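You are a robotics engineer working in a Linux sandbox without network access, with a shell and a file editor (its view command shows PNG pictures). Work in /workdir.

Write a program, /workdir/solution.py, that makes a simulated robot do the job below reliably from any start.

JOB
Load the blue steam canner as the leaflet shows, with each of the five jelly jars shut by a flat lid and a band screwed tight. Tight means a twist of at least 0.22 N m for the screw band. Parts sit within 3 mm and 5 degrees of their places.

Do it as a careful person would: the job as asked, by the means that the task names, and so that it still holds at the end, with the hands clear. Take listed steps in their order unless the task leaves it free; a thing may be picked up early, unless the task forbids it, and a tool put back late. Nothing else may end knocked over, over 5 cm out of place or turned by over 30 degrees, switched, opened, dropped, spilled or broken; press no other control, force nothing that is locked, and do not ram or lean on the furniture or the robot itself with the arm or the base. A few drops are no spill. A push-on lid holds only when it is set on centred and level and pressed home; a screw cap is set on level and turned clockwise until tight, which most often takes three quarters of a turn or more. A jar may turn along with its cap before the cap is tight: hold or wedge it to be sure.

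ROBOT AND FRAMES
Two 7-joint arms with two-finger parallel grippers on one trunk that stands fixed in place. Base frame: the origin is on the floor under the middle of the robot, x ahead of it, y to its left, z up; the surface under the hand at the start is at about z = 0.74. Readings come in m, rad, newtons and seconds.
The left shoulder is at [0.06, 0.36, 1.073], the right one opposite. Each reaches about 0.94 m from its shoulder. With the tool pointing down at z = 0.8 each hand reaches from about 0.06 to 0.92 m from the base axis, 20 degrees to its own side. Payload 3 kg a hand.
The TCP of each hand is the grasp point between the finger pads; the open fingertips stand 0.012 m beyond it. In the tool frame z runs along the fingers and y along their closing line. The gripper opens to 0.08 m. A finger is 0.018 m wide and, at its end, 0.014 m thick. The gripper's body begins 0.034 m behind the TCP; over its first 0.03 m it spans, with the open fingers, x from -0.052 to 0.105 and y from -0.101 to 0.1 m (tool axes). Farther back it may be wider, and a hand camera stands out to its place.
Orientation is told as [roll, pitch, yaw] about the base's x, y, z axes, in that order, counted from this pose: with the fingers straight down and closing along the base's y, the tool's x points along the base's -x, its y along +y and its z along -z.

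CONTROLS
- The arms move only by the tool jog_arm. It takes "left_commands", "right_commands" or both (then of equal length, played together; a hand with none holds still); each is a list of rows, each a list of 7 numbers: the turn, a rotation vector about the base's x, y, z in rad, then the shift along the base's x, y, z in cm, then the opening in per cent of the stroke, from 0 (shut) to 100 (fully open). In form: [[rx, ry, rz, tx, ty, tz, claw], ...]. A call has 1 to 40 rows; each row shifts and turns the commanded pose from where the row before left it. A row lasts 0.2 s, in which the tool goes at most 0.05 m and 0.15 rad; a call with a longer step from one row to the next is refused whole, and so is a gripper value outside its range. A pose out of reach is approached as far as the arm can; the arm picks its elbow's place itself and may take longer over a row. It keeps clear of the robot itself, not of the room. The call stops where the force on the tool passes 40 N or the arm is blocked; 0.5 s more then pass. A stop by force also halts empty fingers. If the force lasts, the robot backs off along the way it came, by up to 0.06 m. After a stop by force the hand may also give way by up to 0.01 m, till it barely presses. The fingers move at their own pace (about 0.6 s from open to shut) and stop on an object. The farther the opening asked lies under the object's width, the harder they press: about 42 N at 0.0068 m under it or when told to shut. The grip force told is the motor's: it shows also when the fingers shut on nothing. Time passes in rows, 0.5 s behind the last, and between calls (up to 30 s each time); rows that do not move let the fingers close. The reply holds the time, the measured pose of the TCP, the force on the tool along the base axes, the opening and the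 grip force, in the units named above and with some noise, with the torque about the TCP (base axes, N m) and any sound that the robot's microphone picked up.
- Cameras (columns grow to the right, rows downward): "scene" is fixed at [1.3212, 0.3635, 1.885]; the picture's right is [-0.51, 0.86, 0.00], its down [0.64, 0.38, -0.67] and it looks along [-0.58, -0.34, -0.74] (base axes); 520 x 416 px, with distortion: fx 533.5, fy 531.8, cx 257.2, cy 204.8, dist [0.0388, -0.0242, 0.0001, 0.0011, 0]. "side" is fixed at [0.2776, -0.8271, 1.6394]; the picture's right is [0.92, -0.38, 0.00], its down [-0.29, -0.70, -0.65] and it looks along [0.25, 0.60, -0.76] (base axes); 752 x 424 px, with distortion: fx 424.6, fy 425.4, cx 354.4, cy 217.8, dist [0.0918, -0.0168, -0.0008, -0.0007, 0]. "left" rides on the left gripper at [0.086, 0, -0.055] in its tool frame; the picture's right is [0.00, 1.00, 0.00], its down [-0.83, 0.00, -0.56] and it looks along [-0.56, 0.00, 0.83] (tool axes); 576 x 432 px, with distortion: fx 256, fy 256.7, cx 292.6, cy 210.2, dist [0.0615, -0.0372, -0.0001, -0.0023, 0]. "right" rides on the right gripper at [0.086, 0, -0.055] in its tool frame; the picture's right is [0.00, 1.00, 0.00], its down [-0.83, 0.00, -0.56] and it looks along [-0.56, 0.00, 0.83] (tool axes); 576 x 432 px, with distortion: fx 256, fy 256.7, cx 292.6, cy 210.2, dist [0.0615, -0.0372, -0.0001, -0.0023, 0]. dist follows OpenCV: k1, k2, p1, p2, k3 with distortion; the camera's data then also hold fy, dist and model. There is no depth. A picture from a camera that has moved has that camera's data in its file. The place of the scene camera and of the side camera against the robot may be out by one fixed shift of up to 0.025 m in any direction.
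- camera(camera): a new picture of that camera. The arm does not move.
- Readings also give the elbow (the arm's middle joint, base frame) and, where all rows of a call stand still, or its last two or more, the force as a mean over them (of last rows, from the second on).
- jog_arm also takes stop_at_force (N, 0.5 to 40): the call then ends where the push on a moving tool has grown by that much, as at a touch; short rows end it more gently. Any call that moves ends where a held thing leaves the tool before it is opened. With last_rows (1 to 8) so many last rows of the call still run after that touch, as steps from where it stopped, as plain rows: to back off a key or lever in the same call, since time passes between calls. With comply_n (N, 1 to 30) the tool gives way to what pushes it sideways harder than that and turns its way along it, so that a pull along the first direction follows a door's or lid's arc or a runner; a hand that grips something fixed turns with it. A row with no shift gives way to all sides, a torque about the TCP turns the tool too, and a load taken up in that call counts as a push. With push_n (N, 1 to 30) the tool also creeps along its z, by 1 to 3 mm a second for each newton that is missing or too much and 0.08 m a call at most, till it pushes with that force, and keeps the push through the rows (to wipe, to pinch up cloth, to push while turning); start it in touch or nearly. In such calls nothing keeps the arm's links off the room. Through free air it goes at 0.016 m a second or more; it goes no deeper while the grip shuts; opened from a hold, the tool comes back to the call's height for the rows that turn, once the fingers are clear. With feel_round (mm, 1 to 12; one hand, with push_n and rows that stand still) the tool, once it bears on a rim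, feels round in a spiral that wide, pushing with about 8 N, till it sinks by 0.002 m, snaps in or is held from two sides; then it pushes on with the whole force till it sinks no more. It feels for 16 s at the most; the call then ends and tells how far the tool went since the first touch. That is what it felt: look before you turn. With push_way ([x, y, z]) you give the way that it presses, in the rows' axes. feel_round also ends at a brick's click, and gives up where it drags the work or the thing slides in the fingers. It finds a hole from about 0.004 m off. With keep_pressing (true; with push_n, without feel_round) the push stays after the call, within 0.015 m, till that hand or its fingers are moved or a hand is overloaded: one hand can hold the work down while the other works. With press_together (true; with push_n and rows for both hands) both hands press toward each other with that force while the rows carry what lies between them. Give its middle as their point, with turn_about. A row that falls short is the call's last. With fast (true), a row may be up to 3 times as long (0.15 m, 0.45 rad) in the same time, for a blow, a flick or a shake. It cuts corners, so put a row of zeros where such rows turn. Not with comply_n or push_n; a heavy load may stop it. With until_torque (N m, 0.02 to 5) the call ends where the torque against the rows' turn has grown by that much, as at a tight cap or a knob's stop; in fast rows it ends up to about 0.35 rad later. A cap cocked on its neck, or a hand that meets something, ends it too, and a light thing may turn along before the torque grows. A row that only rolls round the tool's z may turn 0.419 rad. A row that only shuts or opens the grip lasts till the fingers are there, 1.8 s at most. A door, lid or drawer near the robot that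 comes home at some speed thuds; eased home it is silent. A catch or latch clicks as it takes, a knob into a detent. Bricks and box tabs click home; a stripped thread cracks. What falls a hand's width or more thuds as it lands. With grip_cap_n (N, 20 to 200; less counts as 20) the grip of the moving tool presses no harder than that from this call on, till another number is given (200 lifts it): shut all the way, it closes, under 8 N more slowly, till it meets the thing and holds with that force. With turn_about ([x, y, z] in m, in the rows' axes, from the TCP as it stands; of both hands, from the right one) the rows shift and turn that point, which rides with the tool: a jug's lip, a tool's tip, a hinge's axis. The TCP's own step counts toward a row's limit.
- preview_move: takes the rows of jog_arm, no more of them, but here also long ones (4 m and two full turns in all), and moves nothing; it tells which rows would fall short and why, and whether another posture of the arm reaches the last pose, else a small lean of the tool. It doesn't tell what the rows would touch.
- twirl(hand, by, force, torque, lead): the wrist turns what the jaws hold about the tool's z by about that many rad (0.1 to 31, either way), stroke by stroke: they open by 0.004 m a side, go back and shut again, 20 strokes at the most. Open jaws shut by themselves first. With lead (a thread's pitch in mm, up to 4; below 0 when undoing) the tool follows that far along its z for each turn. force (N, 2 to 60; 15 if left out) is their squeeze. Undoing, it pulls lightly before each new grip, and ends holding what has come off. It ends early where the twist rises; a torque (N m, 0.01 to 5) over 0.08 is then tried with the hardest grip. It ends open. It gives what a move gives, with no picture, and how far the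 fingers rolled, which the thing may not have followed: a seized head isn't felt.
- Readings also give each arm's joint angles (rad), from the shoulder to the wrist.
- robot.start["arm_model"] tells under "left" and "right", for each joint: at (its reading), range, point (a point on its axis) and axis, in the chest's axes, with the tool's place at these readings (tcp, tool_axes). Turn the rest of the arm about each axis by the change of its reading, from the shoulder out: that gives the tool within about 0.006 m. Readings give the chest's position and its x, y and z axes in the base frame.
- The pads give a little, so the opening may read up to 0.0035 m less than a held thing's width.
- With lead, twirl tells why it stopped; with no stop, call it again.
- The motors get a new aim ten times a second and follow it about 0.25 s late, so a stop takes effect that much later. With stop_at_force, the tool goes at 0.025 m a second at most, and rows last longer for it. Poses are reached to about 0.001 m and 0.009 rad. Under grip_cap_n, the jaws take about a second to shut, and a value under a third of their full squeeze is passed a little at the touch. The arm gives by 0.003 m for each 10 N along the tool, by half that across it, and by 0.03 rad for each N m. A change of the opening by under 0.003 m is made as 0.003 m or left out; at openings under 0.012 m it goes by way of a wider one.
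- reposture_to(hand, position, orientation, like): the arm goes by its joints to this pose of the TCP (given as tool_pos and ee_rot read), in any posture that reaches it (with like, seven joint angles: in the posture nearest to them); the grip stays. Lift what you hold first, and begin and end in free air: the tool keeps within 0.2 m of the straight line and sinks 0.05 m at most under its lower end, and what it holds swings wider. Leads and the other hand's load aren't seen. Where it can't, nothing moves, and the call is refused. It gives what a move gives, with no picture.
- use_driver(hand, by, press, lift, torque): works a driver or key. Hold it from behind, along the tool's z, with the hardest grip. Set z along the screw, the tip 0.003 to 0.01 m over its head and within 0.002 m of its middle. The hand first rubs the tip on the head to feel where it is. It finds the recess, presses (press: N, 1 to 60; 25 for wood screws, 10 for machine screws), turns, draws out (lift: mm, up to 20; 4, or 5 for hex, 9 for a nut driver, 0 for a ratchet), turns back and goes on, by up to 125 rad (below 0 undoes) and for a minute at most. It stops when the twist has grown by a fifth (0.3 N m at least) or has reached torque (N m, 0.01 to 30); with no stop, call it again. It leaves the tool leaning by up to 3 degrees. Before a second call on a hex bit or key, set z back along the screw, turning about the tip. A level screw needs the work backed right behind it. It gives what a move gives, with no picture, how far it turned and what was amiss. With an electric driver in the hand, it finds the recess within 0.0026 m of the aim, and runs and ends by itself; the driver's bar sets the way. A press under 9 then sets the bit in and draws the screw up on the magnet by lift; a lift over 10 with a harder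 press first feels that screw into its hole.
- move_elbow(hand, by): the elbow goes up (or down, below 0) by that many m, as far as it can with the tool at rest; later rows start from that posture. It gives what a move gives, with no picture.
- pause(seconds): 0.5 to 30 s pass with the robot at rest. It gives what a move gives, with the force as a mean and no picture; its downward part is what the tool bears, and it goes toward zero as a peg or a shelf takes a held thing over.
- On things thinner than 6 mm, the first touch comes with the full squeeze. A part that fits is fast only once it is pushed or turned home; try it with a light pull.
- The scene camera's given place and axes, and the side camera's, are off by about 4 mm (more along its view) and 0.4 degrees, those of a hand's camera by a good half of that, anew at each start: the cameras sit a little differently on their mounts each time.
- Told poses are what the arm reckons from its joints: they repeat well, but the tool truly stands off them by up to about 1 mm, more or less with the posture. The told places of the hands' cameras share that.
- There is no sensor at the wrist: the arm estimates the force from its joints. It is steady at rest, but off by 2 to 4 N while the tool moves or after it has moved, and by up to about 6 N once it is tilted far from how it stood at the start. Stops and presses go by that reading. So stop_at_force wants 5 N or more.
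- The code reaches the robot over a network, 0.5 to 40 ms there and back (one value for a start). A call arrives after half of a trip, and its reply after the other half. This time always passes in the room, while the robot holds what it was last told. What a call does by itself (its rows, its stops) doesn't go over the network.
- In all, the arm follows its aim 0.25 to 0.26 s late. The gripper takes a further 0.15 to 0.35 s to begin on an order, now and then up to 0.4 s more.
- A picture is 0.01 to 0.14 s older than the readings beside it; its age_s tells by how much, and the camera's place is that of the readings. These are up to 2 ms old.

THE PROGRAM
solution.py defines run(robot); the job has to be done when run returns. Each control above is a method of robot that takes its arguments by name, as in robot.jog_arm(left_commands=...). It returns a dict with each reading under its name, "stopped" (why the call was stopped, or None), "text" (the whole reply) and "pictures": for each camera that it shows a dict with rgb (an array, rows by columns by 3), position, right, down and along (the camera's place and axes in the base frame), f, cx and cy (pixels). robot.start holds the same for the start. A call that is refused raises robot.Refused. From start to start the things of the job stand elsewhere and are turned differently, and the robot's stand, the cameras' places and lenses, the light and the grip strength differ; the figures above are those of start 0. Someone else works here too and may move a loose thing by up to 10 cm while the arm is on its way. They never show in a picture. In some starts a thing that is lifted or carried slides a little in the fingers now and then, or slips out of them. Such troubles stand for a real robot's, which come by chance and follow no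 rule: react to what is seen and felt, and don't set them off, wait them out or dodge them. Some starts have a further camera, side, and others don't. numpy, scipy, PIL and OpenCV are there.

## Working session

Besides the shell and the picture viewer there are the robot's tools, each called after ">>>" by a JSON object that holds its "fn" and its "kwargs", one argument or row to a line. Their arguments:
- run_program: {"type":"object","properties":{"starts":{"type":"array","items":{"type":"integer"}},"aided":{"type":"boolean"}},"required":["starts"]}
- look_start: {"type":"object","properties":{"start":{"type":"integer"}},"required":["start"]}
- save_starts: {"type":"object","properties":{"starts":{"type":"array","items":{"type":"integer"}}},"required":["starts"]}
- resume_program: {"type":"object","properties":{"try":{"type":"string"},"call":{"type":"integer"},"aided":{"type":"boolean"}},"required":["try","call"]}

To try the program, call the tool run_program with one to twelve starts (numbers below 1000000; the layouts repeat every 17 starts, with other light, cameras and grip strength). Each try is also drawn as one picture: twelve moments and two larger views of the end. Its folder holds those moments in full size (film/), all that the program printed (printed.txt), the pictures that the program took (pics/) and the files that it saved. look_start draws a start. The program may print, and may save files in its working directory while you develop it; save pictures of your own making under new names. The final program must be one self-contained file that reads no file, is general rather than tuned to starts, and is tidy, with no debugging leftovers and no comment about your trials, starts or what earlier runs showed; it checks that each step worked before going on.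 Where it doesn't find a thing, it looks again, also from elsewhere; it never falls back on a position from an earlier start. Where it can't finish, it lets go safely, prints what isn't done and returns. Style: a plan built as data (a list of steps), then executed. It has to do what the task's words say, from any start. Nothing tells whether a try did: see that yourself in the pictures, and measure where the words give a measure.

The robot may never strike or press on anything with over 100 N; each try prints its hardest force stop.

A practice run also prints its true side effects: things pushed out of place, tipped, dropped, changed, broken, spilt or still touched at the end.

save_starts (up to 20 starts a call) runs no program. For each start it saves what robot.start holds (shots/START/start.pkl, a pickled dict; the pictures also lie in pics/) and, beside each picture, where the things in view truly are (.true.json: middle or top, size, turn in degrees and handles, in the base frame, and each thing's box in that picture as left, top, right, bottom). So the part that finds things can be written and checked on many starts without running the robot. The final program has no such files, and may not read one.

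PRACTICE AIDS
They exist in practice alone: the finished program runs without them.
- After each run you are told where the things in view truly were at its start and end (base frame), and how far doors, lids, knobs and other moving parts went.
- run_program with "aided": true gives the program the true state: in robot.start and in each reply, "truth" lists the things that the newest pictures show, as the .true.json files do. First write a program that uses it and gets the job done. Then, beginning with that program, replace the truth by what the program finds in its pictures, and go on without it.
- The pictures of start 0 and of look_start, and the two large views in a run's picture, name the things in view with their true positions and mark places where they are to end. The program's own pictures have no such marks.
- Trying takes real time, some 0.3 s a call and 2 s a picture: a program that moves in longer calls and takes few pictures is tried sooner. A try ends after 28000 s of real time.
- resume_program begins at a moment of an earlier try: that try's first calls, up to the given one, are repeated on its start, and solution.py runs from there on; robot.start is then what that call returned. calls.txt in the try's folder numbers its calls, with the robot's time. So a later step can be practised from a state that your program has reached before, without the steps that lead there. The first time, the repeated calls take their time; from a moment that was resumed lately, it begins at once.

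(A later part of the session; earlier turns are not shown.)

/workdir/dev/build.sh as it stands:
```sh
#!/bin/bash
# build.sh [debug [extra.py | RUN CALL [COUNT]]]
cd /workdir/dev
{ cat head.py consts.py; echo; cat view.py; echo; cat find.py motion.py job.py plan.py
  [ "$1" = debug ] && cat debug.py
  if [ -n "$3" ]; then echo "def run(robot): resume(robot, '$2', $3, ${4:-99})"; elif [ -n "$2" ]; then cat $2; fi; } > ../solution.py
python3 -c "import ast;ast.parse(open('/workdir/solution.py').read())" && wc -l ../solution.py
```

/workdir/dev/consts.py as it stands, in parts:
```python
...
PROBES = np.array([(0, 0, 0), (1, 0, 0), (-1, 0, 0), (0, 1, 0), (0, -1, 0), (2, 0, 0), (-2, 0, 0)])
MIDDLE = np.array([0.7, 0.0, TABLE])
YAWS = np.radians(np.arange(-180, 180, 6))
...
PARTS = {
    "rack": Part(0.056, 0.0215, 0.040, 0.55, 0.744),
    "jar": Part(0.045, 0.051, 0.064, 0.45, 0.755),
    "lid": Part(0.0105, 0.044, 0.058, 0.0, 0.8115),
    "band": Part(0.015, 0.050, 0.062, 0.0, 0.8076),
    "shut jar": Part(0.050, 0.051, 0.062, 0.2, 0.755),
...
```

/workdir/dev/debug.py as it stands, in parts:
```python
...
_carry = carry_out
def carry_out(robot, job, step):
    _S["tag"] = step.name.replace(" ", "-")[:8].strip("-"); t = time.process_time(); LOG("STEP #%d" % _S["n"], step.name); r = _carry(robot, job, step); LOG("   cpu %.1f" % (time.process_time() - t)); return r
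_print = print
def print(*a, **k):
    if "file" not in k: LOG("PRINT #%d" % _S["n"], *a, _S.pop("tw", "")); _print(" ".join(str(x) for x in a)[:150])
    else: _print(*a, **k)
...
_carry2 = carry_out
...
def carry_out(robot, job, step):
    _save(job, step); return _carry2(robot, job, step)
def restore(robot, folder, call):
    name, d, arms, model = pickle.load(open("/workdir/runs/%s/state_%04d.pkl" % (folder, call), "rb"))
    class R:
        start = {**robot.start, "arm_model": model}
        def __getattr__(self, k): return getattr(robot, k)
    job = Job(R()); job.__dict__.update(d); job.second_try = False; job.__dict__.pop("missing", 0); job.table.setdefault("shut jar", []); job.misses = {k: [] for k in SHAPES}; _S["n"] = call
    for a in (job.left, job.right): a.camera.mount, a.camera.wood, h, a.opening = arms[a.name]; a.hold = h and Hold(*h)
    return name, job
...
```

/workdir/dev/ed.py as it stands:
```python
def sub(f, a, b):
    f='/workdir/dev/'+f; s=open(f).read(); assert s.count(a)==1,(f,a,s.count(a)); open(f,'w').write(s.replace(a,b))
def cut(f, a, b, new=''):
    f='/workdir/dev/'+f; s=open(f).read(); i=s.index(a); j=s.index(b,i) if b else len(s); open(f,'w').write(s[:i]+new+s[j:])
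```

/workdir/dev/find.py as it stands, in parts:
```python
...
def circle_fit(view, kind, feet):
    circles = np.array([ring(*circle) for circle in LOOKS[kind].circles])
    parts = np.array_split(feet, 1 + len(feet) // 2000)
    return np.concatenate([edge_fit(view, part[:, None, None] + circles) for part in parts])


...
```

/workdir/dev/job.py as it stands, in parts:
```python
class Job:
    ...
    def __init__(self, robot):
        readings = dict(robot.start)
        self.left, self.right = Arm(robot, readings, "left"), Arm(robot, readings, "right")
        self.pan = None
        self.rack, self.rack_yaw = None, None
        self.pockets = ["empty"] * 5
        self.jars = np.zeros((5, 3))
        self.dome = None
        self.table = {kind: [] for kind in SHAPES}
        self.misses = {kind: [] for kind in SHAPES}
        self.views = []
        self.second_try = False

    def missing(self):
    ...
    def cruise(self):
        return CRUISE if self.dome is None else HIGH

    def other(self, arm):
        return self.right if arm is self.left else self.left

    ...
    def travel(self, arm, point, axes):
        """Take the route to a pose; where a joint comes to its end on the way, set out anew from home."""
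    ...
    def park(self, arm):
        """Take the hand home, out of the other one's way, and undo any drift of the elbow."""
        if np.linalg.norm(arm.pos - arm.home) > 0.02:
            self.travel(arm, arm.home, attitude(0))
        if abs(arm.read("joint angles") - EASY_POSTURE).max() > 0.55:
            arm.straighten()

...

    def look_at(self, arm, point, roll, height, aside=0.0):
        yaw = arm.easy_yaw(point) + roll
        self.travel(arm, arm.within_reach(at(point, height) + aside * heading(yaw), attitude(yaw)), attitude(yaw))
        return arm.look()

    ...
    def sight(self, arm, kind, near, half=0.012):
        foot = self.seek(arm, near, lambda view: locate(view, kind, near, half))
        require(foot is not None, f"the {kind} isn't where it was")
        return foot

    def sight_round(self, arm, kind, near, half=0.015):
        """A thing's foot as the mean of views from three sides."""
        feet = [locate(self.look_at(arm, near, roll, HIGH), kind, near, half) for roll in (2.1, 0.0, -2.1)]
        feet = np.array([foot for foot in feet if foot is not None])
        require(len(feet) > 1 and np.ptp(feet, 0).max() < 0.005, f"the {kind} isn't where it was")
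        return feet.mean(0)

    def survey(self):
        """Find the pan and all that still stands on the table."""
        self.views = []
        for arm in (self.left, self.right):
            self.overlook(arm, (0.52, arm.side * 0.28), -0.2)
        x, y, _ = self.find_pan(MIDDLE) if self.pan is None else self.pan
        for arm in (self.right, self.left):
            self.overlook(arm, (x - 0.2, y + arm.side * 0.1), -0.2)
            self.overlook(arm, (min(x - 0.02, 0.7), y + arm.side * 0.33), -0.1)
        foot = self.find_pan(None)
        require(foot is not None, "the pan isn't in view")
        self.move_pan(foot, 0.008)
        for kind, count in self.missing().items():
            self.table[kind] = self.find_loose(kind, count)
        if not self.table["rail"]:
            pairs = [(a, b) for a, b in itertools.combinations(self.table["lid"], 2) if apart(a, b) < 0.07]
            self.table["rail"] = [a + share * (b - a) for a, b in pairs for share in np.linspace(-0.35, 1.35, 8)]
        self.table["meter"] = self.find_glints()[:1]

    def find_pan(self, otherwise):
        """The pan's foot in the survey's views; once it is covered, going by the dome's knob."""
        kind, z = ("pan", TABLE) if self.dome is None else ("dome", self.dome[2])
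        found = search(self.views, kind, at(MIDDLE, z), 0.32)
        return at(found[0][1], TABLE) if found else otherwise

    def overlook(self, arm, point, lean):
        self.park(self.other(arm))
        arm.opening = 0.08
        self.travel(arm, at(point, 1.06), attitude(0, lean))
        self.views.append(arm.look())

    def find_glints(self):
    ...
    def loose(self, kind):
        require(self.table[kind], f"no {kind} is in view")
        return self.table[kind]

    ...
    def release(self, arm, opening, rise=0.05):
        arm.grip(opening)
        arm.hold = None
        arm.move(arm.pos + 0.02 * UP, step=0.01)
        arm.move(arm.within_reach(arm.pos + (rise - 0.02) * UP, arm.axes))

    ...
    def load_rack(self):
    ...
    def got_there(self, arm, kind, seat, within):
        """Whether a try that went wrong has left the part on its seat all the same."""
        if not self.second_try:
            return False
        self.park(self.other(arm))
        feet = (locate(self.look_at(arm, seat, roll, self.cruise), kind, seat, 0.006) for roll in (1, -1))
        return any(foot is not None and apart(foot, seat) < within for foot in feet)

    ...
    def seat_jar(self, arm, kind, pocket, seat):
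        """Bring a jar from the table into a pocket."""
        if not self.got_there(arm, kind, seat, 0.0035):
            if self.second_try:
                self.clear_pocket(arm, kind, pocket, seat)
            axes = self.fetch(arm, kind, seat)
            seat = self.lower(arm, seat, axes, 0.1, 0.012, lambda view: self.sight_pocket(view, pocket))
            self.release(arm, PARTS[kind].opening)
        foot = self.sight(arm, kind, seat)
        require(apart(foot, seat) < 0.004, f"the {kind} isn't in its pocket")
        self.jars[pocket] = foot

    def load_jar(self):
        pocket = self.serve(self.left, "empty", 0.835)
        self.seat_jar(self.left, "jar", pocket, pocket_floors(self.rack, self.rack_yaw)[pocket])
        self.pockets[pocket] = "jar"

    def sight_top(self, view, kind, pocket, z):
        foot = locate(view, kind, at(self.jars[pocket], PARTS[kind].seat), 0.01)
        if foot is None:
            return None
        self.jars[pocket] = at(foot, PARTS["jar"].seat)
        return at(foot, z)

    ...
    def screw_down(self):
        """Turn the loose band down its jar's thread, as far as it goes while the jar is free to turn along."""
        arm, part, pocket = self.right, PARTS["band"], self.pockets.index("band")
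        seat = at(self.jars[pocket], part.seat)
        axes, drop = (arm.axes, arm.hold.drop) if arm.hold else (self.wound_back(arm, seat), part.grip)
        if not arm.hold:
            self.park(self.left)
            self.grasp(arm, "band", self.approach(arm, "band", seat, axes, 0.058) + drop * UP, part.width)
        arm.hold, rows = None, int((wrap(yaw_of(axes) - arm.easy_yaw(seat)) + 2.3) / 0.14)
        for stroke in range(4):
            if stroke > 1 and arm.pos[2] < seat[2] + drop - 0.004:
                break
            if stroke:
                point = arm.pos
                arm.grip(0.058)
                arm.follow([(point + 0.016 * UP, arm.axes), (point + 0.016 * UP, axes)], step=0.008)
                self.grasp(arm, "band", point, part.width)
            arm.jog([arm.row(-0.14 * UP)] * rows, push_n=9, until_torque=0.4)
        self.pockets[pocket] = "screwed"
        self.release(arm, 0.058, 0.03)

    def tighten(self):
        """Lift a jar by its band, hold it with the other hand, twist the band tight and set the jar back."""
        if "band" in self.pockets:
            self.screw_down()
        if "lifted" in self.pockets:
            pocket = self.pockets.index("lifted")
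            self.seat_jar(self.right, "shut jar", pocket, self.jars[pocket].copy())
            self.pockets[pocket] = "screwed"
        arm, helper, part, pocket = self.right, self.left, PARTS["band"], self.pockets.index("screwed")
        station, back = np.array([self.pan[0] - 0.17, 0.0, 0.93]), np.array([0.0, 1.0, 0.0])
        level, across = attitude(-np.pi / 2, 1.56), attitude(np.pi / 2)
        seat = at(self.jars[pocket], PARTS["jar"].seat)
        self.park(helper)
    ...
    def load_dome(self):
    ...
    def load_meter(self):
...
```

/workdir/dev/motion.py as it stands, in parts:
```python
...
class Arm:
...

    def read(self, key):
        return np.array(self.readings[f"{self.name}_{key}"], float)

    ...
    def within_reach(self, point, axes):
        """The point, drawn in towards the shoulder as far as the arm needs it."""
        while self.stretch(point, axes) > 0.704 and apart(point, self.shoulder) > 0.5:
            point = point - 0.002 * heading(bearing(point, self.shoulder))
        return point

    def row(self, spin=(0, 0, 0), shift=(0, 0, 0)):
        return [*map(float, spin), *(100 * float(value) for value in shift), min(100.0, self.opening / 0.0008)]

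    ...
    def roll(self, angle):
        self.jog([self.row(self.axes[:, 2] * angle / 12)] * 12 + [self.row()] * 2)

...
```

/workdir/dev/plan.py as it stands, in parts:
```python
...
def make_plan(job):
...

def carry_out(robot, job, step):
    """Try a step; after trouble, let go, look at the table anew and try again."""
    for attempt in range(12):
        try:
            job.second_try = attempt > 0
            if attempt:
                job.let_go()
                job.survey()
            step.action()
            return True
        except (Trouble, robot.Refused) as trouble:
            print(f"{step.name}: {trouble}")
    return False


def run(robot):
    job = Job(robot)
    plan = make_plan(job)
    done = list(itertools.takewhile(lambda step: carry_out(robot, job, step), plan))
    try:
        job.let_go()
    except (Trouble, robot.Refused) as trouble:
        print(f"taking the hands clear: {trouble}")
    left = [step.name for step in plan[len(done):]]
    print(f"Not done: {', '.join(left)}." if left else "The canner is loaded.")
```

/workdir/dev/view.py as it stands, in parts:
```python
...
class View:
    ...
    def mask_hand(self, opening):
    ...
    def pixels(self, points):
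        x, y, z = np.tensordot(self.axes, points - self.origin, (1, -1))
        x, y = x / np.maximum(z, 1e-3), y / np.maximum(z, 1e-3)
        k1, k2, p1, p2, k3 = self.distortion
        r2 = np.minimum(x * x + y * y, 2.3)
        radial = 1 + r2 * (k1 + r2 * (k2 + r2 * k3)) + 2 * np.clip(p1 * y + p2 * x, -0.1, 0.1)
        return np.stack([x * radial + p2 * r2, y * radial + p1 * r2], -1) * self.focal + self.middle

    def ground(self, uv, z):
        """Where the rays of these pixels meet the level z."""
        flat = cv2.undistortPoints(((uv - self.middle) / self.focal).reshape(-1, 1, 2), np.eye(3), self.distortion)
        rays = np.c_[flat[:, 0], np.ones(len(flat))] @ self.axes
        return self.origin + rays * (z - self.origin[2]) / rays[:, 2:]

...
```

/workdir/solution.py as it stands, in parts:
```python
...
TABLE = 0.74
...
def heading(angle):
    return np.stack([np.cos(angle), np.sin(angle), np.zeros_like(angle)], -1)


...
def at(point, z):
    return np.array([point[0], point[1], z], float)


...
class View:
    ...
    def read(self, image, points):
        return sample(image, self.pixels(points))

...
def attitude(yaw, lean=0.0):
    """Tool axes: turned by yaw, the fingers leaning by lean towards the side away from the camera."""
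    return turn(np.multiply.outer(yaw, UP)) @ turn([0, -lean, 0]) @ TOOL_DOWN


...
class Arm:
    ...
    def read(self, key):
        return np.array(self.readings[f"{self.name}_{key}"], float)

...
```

```bash
cd /workdir; dev/lg 051_start208 787 900 200 | grep -v repost | head -14; echo; n=$(grep "STEP.*jar 1" runs/051_start215/log.txt | grep -o '#[0-9]*' | tr -d '#'); dev/lg 051_start215 $n $((n+105)) 150 | grep -v -e repost -e "locate.*fit" | head -20; echo;  dev/lg 051_start211 934 990 150 | grep -v repost | head -14
```

```text
1279.8 #787 locate dome [0.6595 0.0095] moved [-0.1 -0.1] fit 0.43 
1279.8 STEP #787 thermometer into the dome
1327.4 #810 find_body thermometer 0.31 [0.4544 0.0199 0.7529] tilt 64.3 
1327.4 #810 grip_across [right [0.4378 0.0178 0.7609] [-0.8934 -0.1155 0.4341] 0.0560 _] -> A(-3.01,-0.53) 
1343.0 #815 grasp [right thermometer [0.4363 0.0176 0.7635] 0.0392] -> at [0.4361 0.0175 0.7634] w 0.0385 
1371.7 #826 gauge [-0. -0. 0.003] [-0.5594 0. -0.8289] -> [-0.0004 -0. 0.0042] [-0.5273 0.0185 -0.8495] [0.4897 0.0137 0.9865] tilt 42.5 
1392.8 #834 locate dome [0.6594 0.0089] moved [-0.1 -0.6] fit 0.44 
1398.2 #838 right {f6} [0.6591 0.0072 0.9028] yaw 1.36 F [-0.7 1.5 -1. ] T [ 0.21 -0.21 -0.21] w 0.0385 touch7
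1417.3 #839 right {'push_n': 8, 'feel_round': 5, 'push_way': [0, 0, -1]} [0.6586 0.0028 0.8705] yaw 1.39 F [ 4.4 11.2 6.1] T [ 0.06 -0.11 -0.2 ] w 0.0385 
1421.2 #843 locate dial [0.6586 0.0057] moved [-0.8 -3.2] fit 0.55 
1421.2 #843 insert_meter [right [-0.0004 -0. 0.0042] [-0.5273 0.0185 -0.8495]] -> True 
1429.0 PRINT #847 The canner is loaded. 

 121.7 #55 calibrate_camera [left] -> [-0.4 1.3 5.5] [0.1 0.01 0.05] yaw 280.0 
 121.7 STEP #55 jar 1 into the rack
 121.7 #55 serve [left empty 0.8350] -> 1 
 121.7 #55 choose [left [[0.488 0.144 0.785] [0.472 0.348 0.785] [0.568 0.334 0.785] [0.572 0.406 0.785] [0.678 0.246 0.785]] [0.7394 0.0491 0.8 ] 0.0
 138.7 #63 grasp [left jar [0.5701 0.3326 0.785 ] 0.0510] -> at [0.57 0.3326 0.7848] w 0.0512 
 140.5 PRINT #64 jar 1 into the rack: the jar slipped out 
 149.5 #68 left {f7} [0.5703 0.3331 0.8004] yaw -0.84 F [-0.6 1.3 1.5] T [ 0.13 -0.07 0.17] w 0.0439 touch25
 180.4 #86 serve [left empty 0.8350] -> 1 
 194.3 #88 locate jar NONE near [0.7394 0.0491 0.755 ] 
 199.5 #90 locate jar NONE near [0.7394 0.0491 0.755 ] 
 199.5 #91 choose [left [[0.4902 0.1448 0.785 ] [0.5682 0.3328 0.785 ] [0.4742 0.3448 0.785 ] [0.5762 0.4048 0.785 ] [0.6822 0.2448 0.785 ]] [0.7394 0
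 212.7 #100 grasp [left jar [0.5684 0.3331 0.785 ] 0.0510] -> at [0.5684 0.3326 0.7848] w 0.0512 
 214.5 PRINT #101 jar 1 into the rack: the jar slipped out 
 223.3 #105 left {f7} [0.569 0.3325 0.7997] yaw -0.83 F [-0.7 -0.5 0.6] T [0.08 0.04 0.02] w 0.0439 touch24
 252.4 #122 serve [left empty 0.8350] -> 1 
 264.6 #124 locate jar NONE near [0.7394 0.0491 0.755 ] 
 269.8 #126 locate jar NONE near [0.7394 0.0491 0.755 ] 
 269.8 #127 choose [left [[0.4902 0.1448 0.785 ] [0.4742 0.3448 0.785 ] [0.5682 0.3328 0.785 ] [0.5762 0.4048 0.785 ] [0.6822 0.2448 0.785 ]] [0.7394 
 282.9 #136 grasp [left jar [0.5683 0.3325 0.785 ] 0.0510] -> at [0.5676 0.3325 0.7856] w 0.0512 
 287.9 #139 slide jar 0.0 

1633.7 #934 left {} [0.8368 0.3258 0.9332] yaw -0.32 F [ 1.5 -2.6 -1.4] T [ 0.1 0.11 -0.24] w 0.0253 stopped in row 3 (left hand): the held thing left
1633.7 PRINT #934 dome on the pan: the left arm was stopped in row 3 (left hand): the held thing left the tool; the commanded pose is now the measured
1672.1 #956 locate pan [0.658 0.022] moved [1.1 0.6] fit 0.25 
1677.0 #958 locate pan [0.6582 0.0216] moved [1.2 0.2] fit 0.24 
1682.0 #960 locate pan [0.6576 0.0222] moved [0.7 0.8] fit 0.28 
1682.0 #960 sight_round [left pan [0.657 0.0214 0.74 ]] -> [0.658 0.0219 0.74 ] 
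1682.0 #960 choose [left [[0.835 0.3234 0.827 ]] [0.657 0.0214 0.855 ] 0.0560 0.5500] -> [0 A(-0.21,0.21) A(-1.26,0.21)] 
1689.7 #962 locate dome [0.8356 0.3237] moved [0.7 0.3] fit 0.52 
1690.9 #964 locate dome [0.8358 0.3237] moved [0.1 0. ] fit 0.44 
1697.7 #969 grasp [left dome [0.8358 0.3237 0.827 ] 0.0355] -> at [0.8352 0.3238 0.8275] w 0.0357 
1703.3 #972 slide dome 0.0 
1710.3 #976 left {f6} [0.6571 0.0209 0.8554] yaw -1.26 F [ 0.2 -0.7 -4.1] T [ 0.05 -0.14 -0.16] w 0.0357 touch14
1710.3 #976 lower dome -> [0.657 0.0214 0.768 ] at [0.6571 0.0209 0.8554] left -0.1 
1713.9 #980 locate dome [0.6576 0.0207] moved [ 0.6 -0.7] fit 0.42 
```

```bash
cd /workdir/dev; cp job.py job_v9.py; python3 - <<'EOF'
from ed import *
sub('job.py','np.ptp(feet, 0).max() < 0.005,','np.ptp(feet, 0).max() < 0.72 * half,')
sub('job.py','        self.second_try = False\n','        self.attempt = 0\n')
sub('job.py','        if not self.second_try:\n','        if not self.attempt:\n')
sub('job.py','            if self.second_try:\n','            if self.attempt:\n')
sub('plan.py','            job.second_try = attempt > 0\n','            job.attempt = attempt\n')
sub('debug.py','job.second_try = False;','job.attempt = 0;')
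sub('job.py','''        x, y, _ = self.find_pan(MIDDLE) if self.pan is None else self.pan
''','''        guides = (self.pan, self.find_pan(), MIDDLE) if self.pan is None else (self.pan,)
        x, y, _ = next(guide for guide in guides if guide is not None)
''')
sub('job.py','''        guides = (self.pan, self.find_pan(), MIDDLE) if self.pan is None else (self.pan,)
        x, y, _ = next(guide for guide in guides if guide is not None)
''','''        rough = self.find_pan() if self.pan is None else self.pan
        x, y, _ = AHEAD if rough is None else rough
''')
sub('job.py','foot = self.find_pan(None)','foot = self.find_pan()')
sub('job.py','def find_pan(self, otherwise):','def find_pan(self):')
sub('job.py','''"""The pan's foot in the survey's views; once it is covered, going by the dome's knob."""''','''"""The pan's foot in the survey's views, or None; once it is covered, going by the dome's knob."""''')
sub('job.py','at(MIDDLE, z), 0.32)','at(AHEAD, z), 0.32)')
sub('job.py','if found else otherwise','if found else None')
sub('consts.py','MIDDLE = np.array([0.7, 0.0, TABLE])','AHEAD = np.array([0.7, 0.0, TABLE])  # the middle of the area that is searched')
sub('job.py','''    def overlook(self, arm, point, lean):
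        self.park(self.other(arm))
        arm.opening = 0.08
        self.travel(arm, at(point, 1.06), attitude(0, lean))
''','''    def overlook(self, arm, point, lean):
        """Add a view from high over a point to the survey; each new attempt looks from another place."""
        self.park(self.other(arm))
        arm.opening = 0.08
        self.travel(arm, at(point, 1.06) + (0, (0.0, 0.04, -0.04)[self.attempt % 3], 0), attitude(0, lean))
''')
sub('job.py','''        arm, part, pocket = self.right, PARTS["band"], self.pockets.index("band")
        seat = at(self.jars[pocket], part.seat)
''','''        if "band" not in self.pockets:
            return
        arm, part, pocket = self.right, PARTS["band"], self.pockets.index("band")
        seat = at(self.jars[pocket], part.seat)
''')
sub('job.py','''        if "band" in self.pockets:
            self.screw_down()
        if "lifted"''','''        self.screw_down()
        if "lifted"''')
sub('job.py','''        self.pockets = ["empty"] * 5
''','''        self.pockets = ["empty"] * 5  # then jar, lid, band, screwed, lifted and tight
''')
sub('plan.py','''        except (Trouble, robot.Refused) as trouble:
            print(f"{step.name}: {trouble}")''','''        except Exception as trouble:  # whatever it was, nothing may be left hanging in a hand
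            print(f"{step.name}: {trouble}")''')
sub('plan.py','def carry_out(robot, job, step):','def carry_out(job, step):')
sub('plan.py','carry_out(robot, job, step), plan','carry_out(job, step), plan')
s=open('debug.py').read().replace('carry_out(robot, job,','carry_out(job,').replace('_carry(robot, job,','_carry(job,').replace('_carry2(robot, job,','_carry2(job,'); open('debug.py','w').write(s)
EOF
./build.sh; python3 - <<'EOF'
import ast,re
src=open('/workdir/solution.py').read(); t=ast.parse(src)
for n in t.body:
    for f in ([n] if isinstance(n,ast.FunctionDef) else n.body if isinstance(n,ast.ClassDef) else []):
        if isinstance(f,ast.FunctionDef):
            if not ast.get_docstring(f): print(f.name+'(%d)'%(f.end_lineno-f.lineno),end=' ')
            if len(re.findall(r'\b'+f.name+r'\b',src))<2: print('UNUSED',f.name)
print()
for n in t.body:
    if isinstance(n,ast.Assign):
        for x in ast.walk(n.targets[0]):
            if isinstance(x,ast.Name) and len(re.findall(r'\b'+x.id+r'\b',src))<2: print('UNUSED',x.id)
EOF
```

```text
1464 ../solution.py
unit(2) turn(1) heading(1) wrap(1) at(1) bearing(1) __init__(2) __init__(32) mask_hand(7) pixels(6) UNUSED ground
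read(1) ring(1) circle_fit(3) pocket_floors(1) require(2) __init__(5) read(1) call(3) row(1) rows(2) move(1) roll(1) grip(2) holds(1) look(2) __init__(11) cruise(1) other(1) look_at(3) sight(3) loose(2) release(4) load_rack(9) note_turn(2) load_jar(3) sight_top(5) load_dome(9) load_meter(12) make_plan(17) run(9) UNUSED run
```

```bash
cd /workdir/dev; python3 - <<'EOF'
from ed import *
import re
cut('view.py','    def ground(','    def read(')
def doc(f,sig,text):
    s=open('/workdir/dev/'+f).read(); m=re.findall(r'^( *)(def '+re.escape(sig)+r'.*:\n)',s,re.M); assert len(m)==1,(sig,m)
    sub(f,m[0][0]+m[0][1],m[0][0]+m[0][1]+m[0][0]+'    """'+text+'"""\n')
doc('view.py','mask_hand(','One where the picture shows the room, zero where it shows the fingers.')
doc('view.py','pixels(','Where points lie in the picture.')
doc('find.py','circle_fit(','How well things of a kind on these feet explain the picture\'s edges.')
doc('motion.py','row(','A row for jog_arm that keeps the opening last asked for.')
doc('motion.py','roll(','Turn the hand about its fingers.')
doc('job.py','cruise(','The height at which a hand passes over everything.')
doc('job.py','look_at(','A view straight down on a point, with the wrist rolled from the middle of its range.')
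doc('job.py','sight(','The foot of a thing near a point that the hand is over.')
doc('job.py','loose(','The feet of the parts of a kind that are seen on the table.')
doc('job.py','release(','Open the fingers and draw them up.')
doc('job.py','load_rack(','Set the rack in the middle of the pan.')
doc('job.py','load_jar(','Stand a jar in the next empty pocket.')
doc('job.py','sight_top(','The point at the level z over the jar or lid in a pocket, or None.')
doc('job.py','load_dome(','Set the dome on the pan.')
doc('job.py','load_meter(','Take the thermometer, measure how it sits in the hand and put its stem into the dome\'s knob.')
doc('plan.py','make_plan(','The leaflet\'s steps, in their order.')
doc('plan.py','run(','Carry out the plan as far as it goes, take the hands clear and tell what is left.')
sub('job.py','''    def look_at(self, arm, point, roll, height, aside=0.0):''','''    def look_at(self, arm, point, roll, height):''')
sub('job.py','arm.within_reach(at(point, height) + aside * heading(yaw), attitude(yaw))','arm.within_reach(at(point, height), attitude(yaw))')
EOF
./build.sh; cd ..; grep -n "look_at(" solution.py | cut -c1-140; awk 'length>120{print NR": long"}' solution.py; grep -n -i -e "open(" -e pickle -e truth -e "debug" -e "\bstart\b" solution.py | cut -c1-110; python3 - <<'EOF'
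import ast,builtins,symtable
src=open('/workdir/solution.py').read(); ns={}; exec(compile(src,'s','exec'),ns)
def walk(t):
    for s in t.get_symbols():
        if s.is_global() and s.is_referenced() and s.get_name() not in ns and not hasattr(builtins,s.get_name()): print('undefined',t.get_name(),s.get_name())
        if t.get_type()=='function' and s.is_local() and s.is_assigned() and not s.is_referenced() and not s.get_name().startswith('_') and not any(s.get_name() in [x.get_name() for x in c.get_symbols()] for c in t.get_children()): print('unused',t.get_name(),s.get_name())
    for c in t.get_children(): walk(c)
walk(symtable.symtable(src,'s','exec'))
EOF
grep -n -B3 -A0 -e '^def ' -e '^class ' solution.py | awk -F'[-:]' '{ if ($0 ~ /^[0-9]+:(def|class) /) { if (p1 !~ /^[0-9]+-$/ || p2 !~ /^[0-9]+-$/ || p3 ~ /^[0-9]+-$/) print "spacing", $0 }; p3=p2; p2=p1; p1=$0 }' | cut -c1-80; md5sum solution.py; cp solution.py dev/final_v1.py
```

```text
1475 ../solution.py
754:    def look_at(self, arm, point, roll, height):
780:        feet = [locate(self.look_at(arm, near, roll, HIGH), kind, near, half) for roll in (2.1, 0.0, -2.1)]
860:        found = calibrate([self.look_at(arm, foot, arm.side * roll, 0.88) for roll in (2, 0, -2)], foot)
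976:        views = [self.look_at(arm, near, roll, self.cruise) for roll in rolls]
1169:        feet = (locate(self.look_at(arm, seat, roll, self.cruise), kind, seat, 0.006) for roll in (1, -1))
232:def climb(score, start, steps, halvings=4):
233:    """The best place near the start, by a pattern search; score rates many places at once."""
236:        scores = score(start + moves)
238:        start = start + moves[best]
243:    return scores[best], start
647:        readings = dict(robot.start)
1126:            start, way = arm.pos, at(self.pan - arm.pos, 0).clip(-0.004, 0.004)
1127:            poses = [(start + share * way + 0.0045 * UP, attitude(yaw + share * stroke, lean))
1129:            arm.follow(poses + [(start + way, poses[-1][1])], step=0.0015)
1130:            self.rack, self.jars = at(start + way, part.seat), self.jars + at(start + way - self.rack, 0)
unused mask_hand side
unused circle_fit circles
unused search look
unused find_held tipped
unused calibrate best_match
unused misses places
unused hand_outline inner
unused hand_outline outer
unused choose later
unused find_glints taken
unused find_glints front
ebd37d6df91d19e6e99d997ae189ec74  solution.py
```

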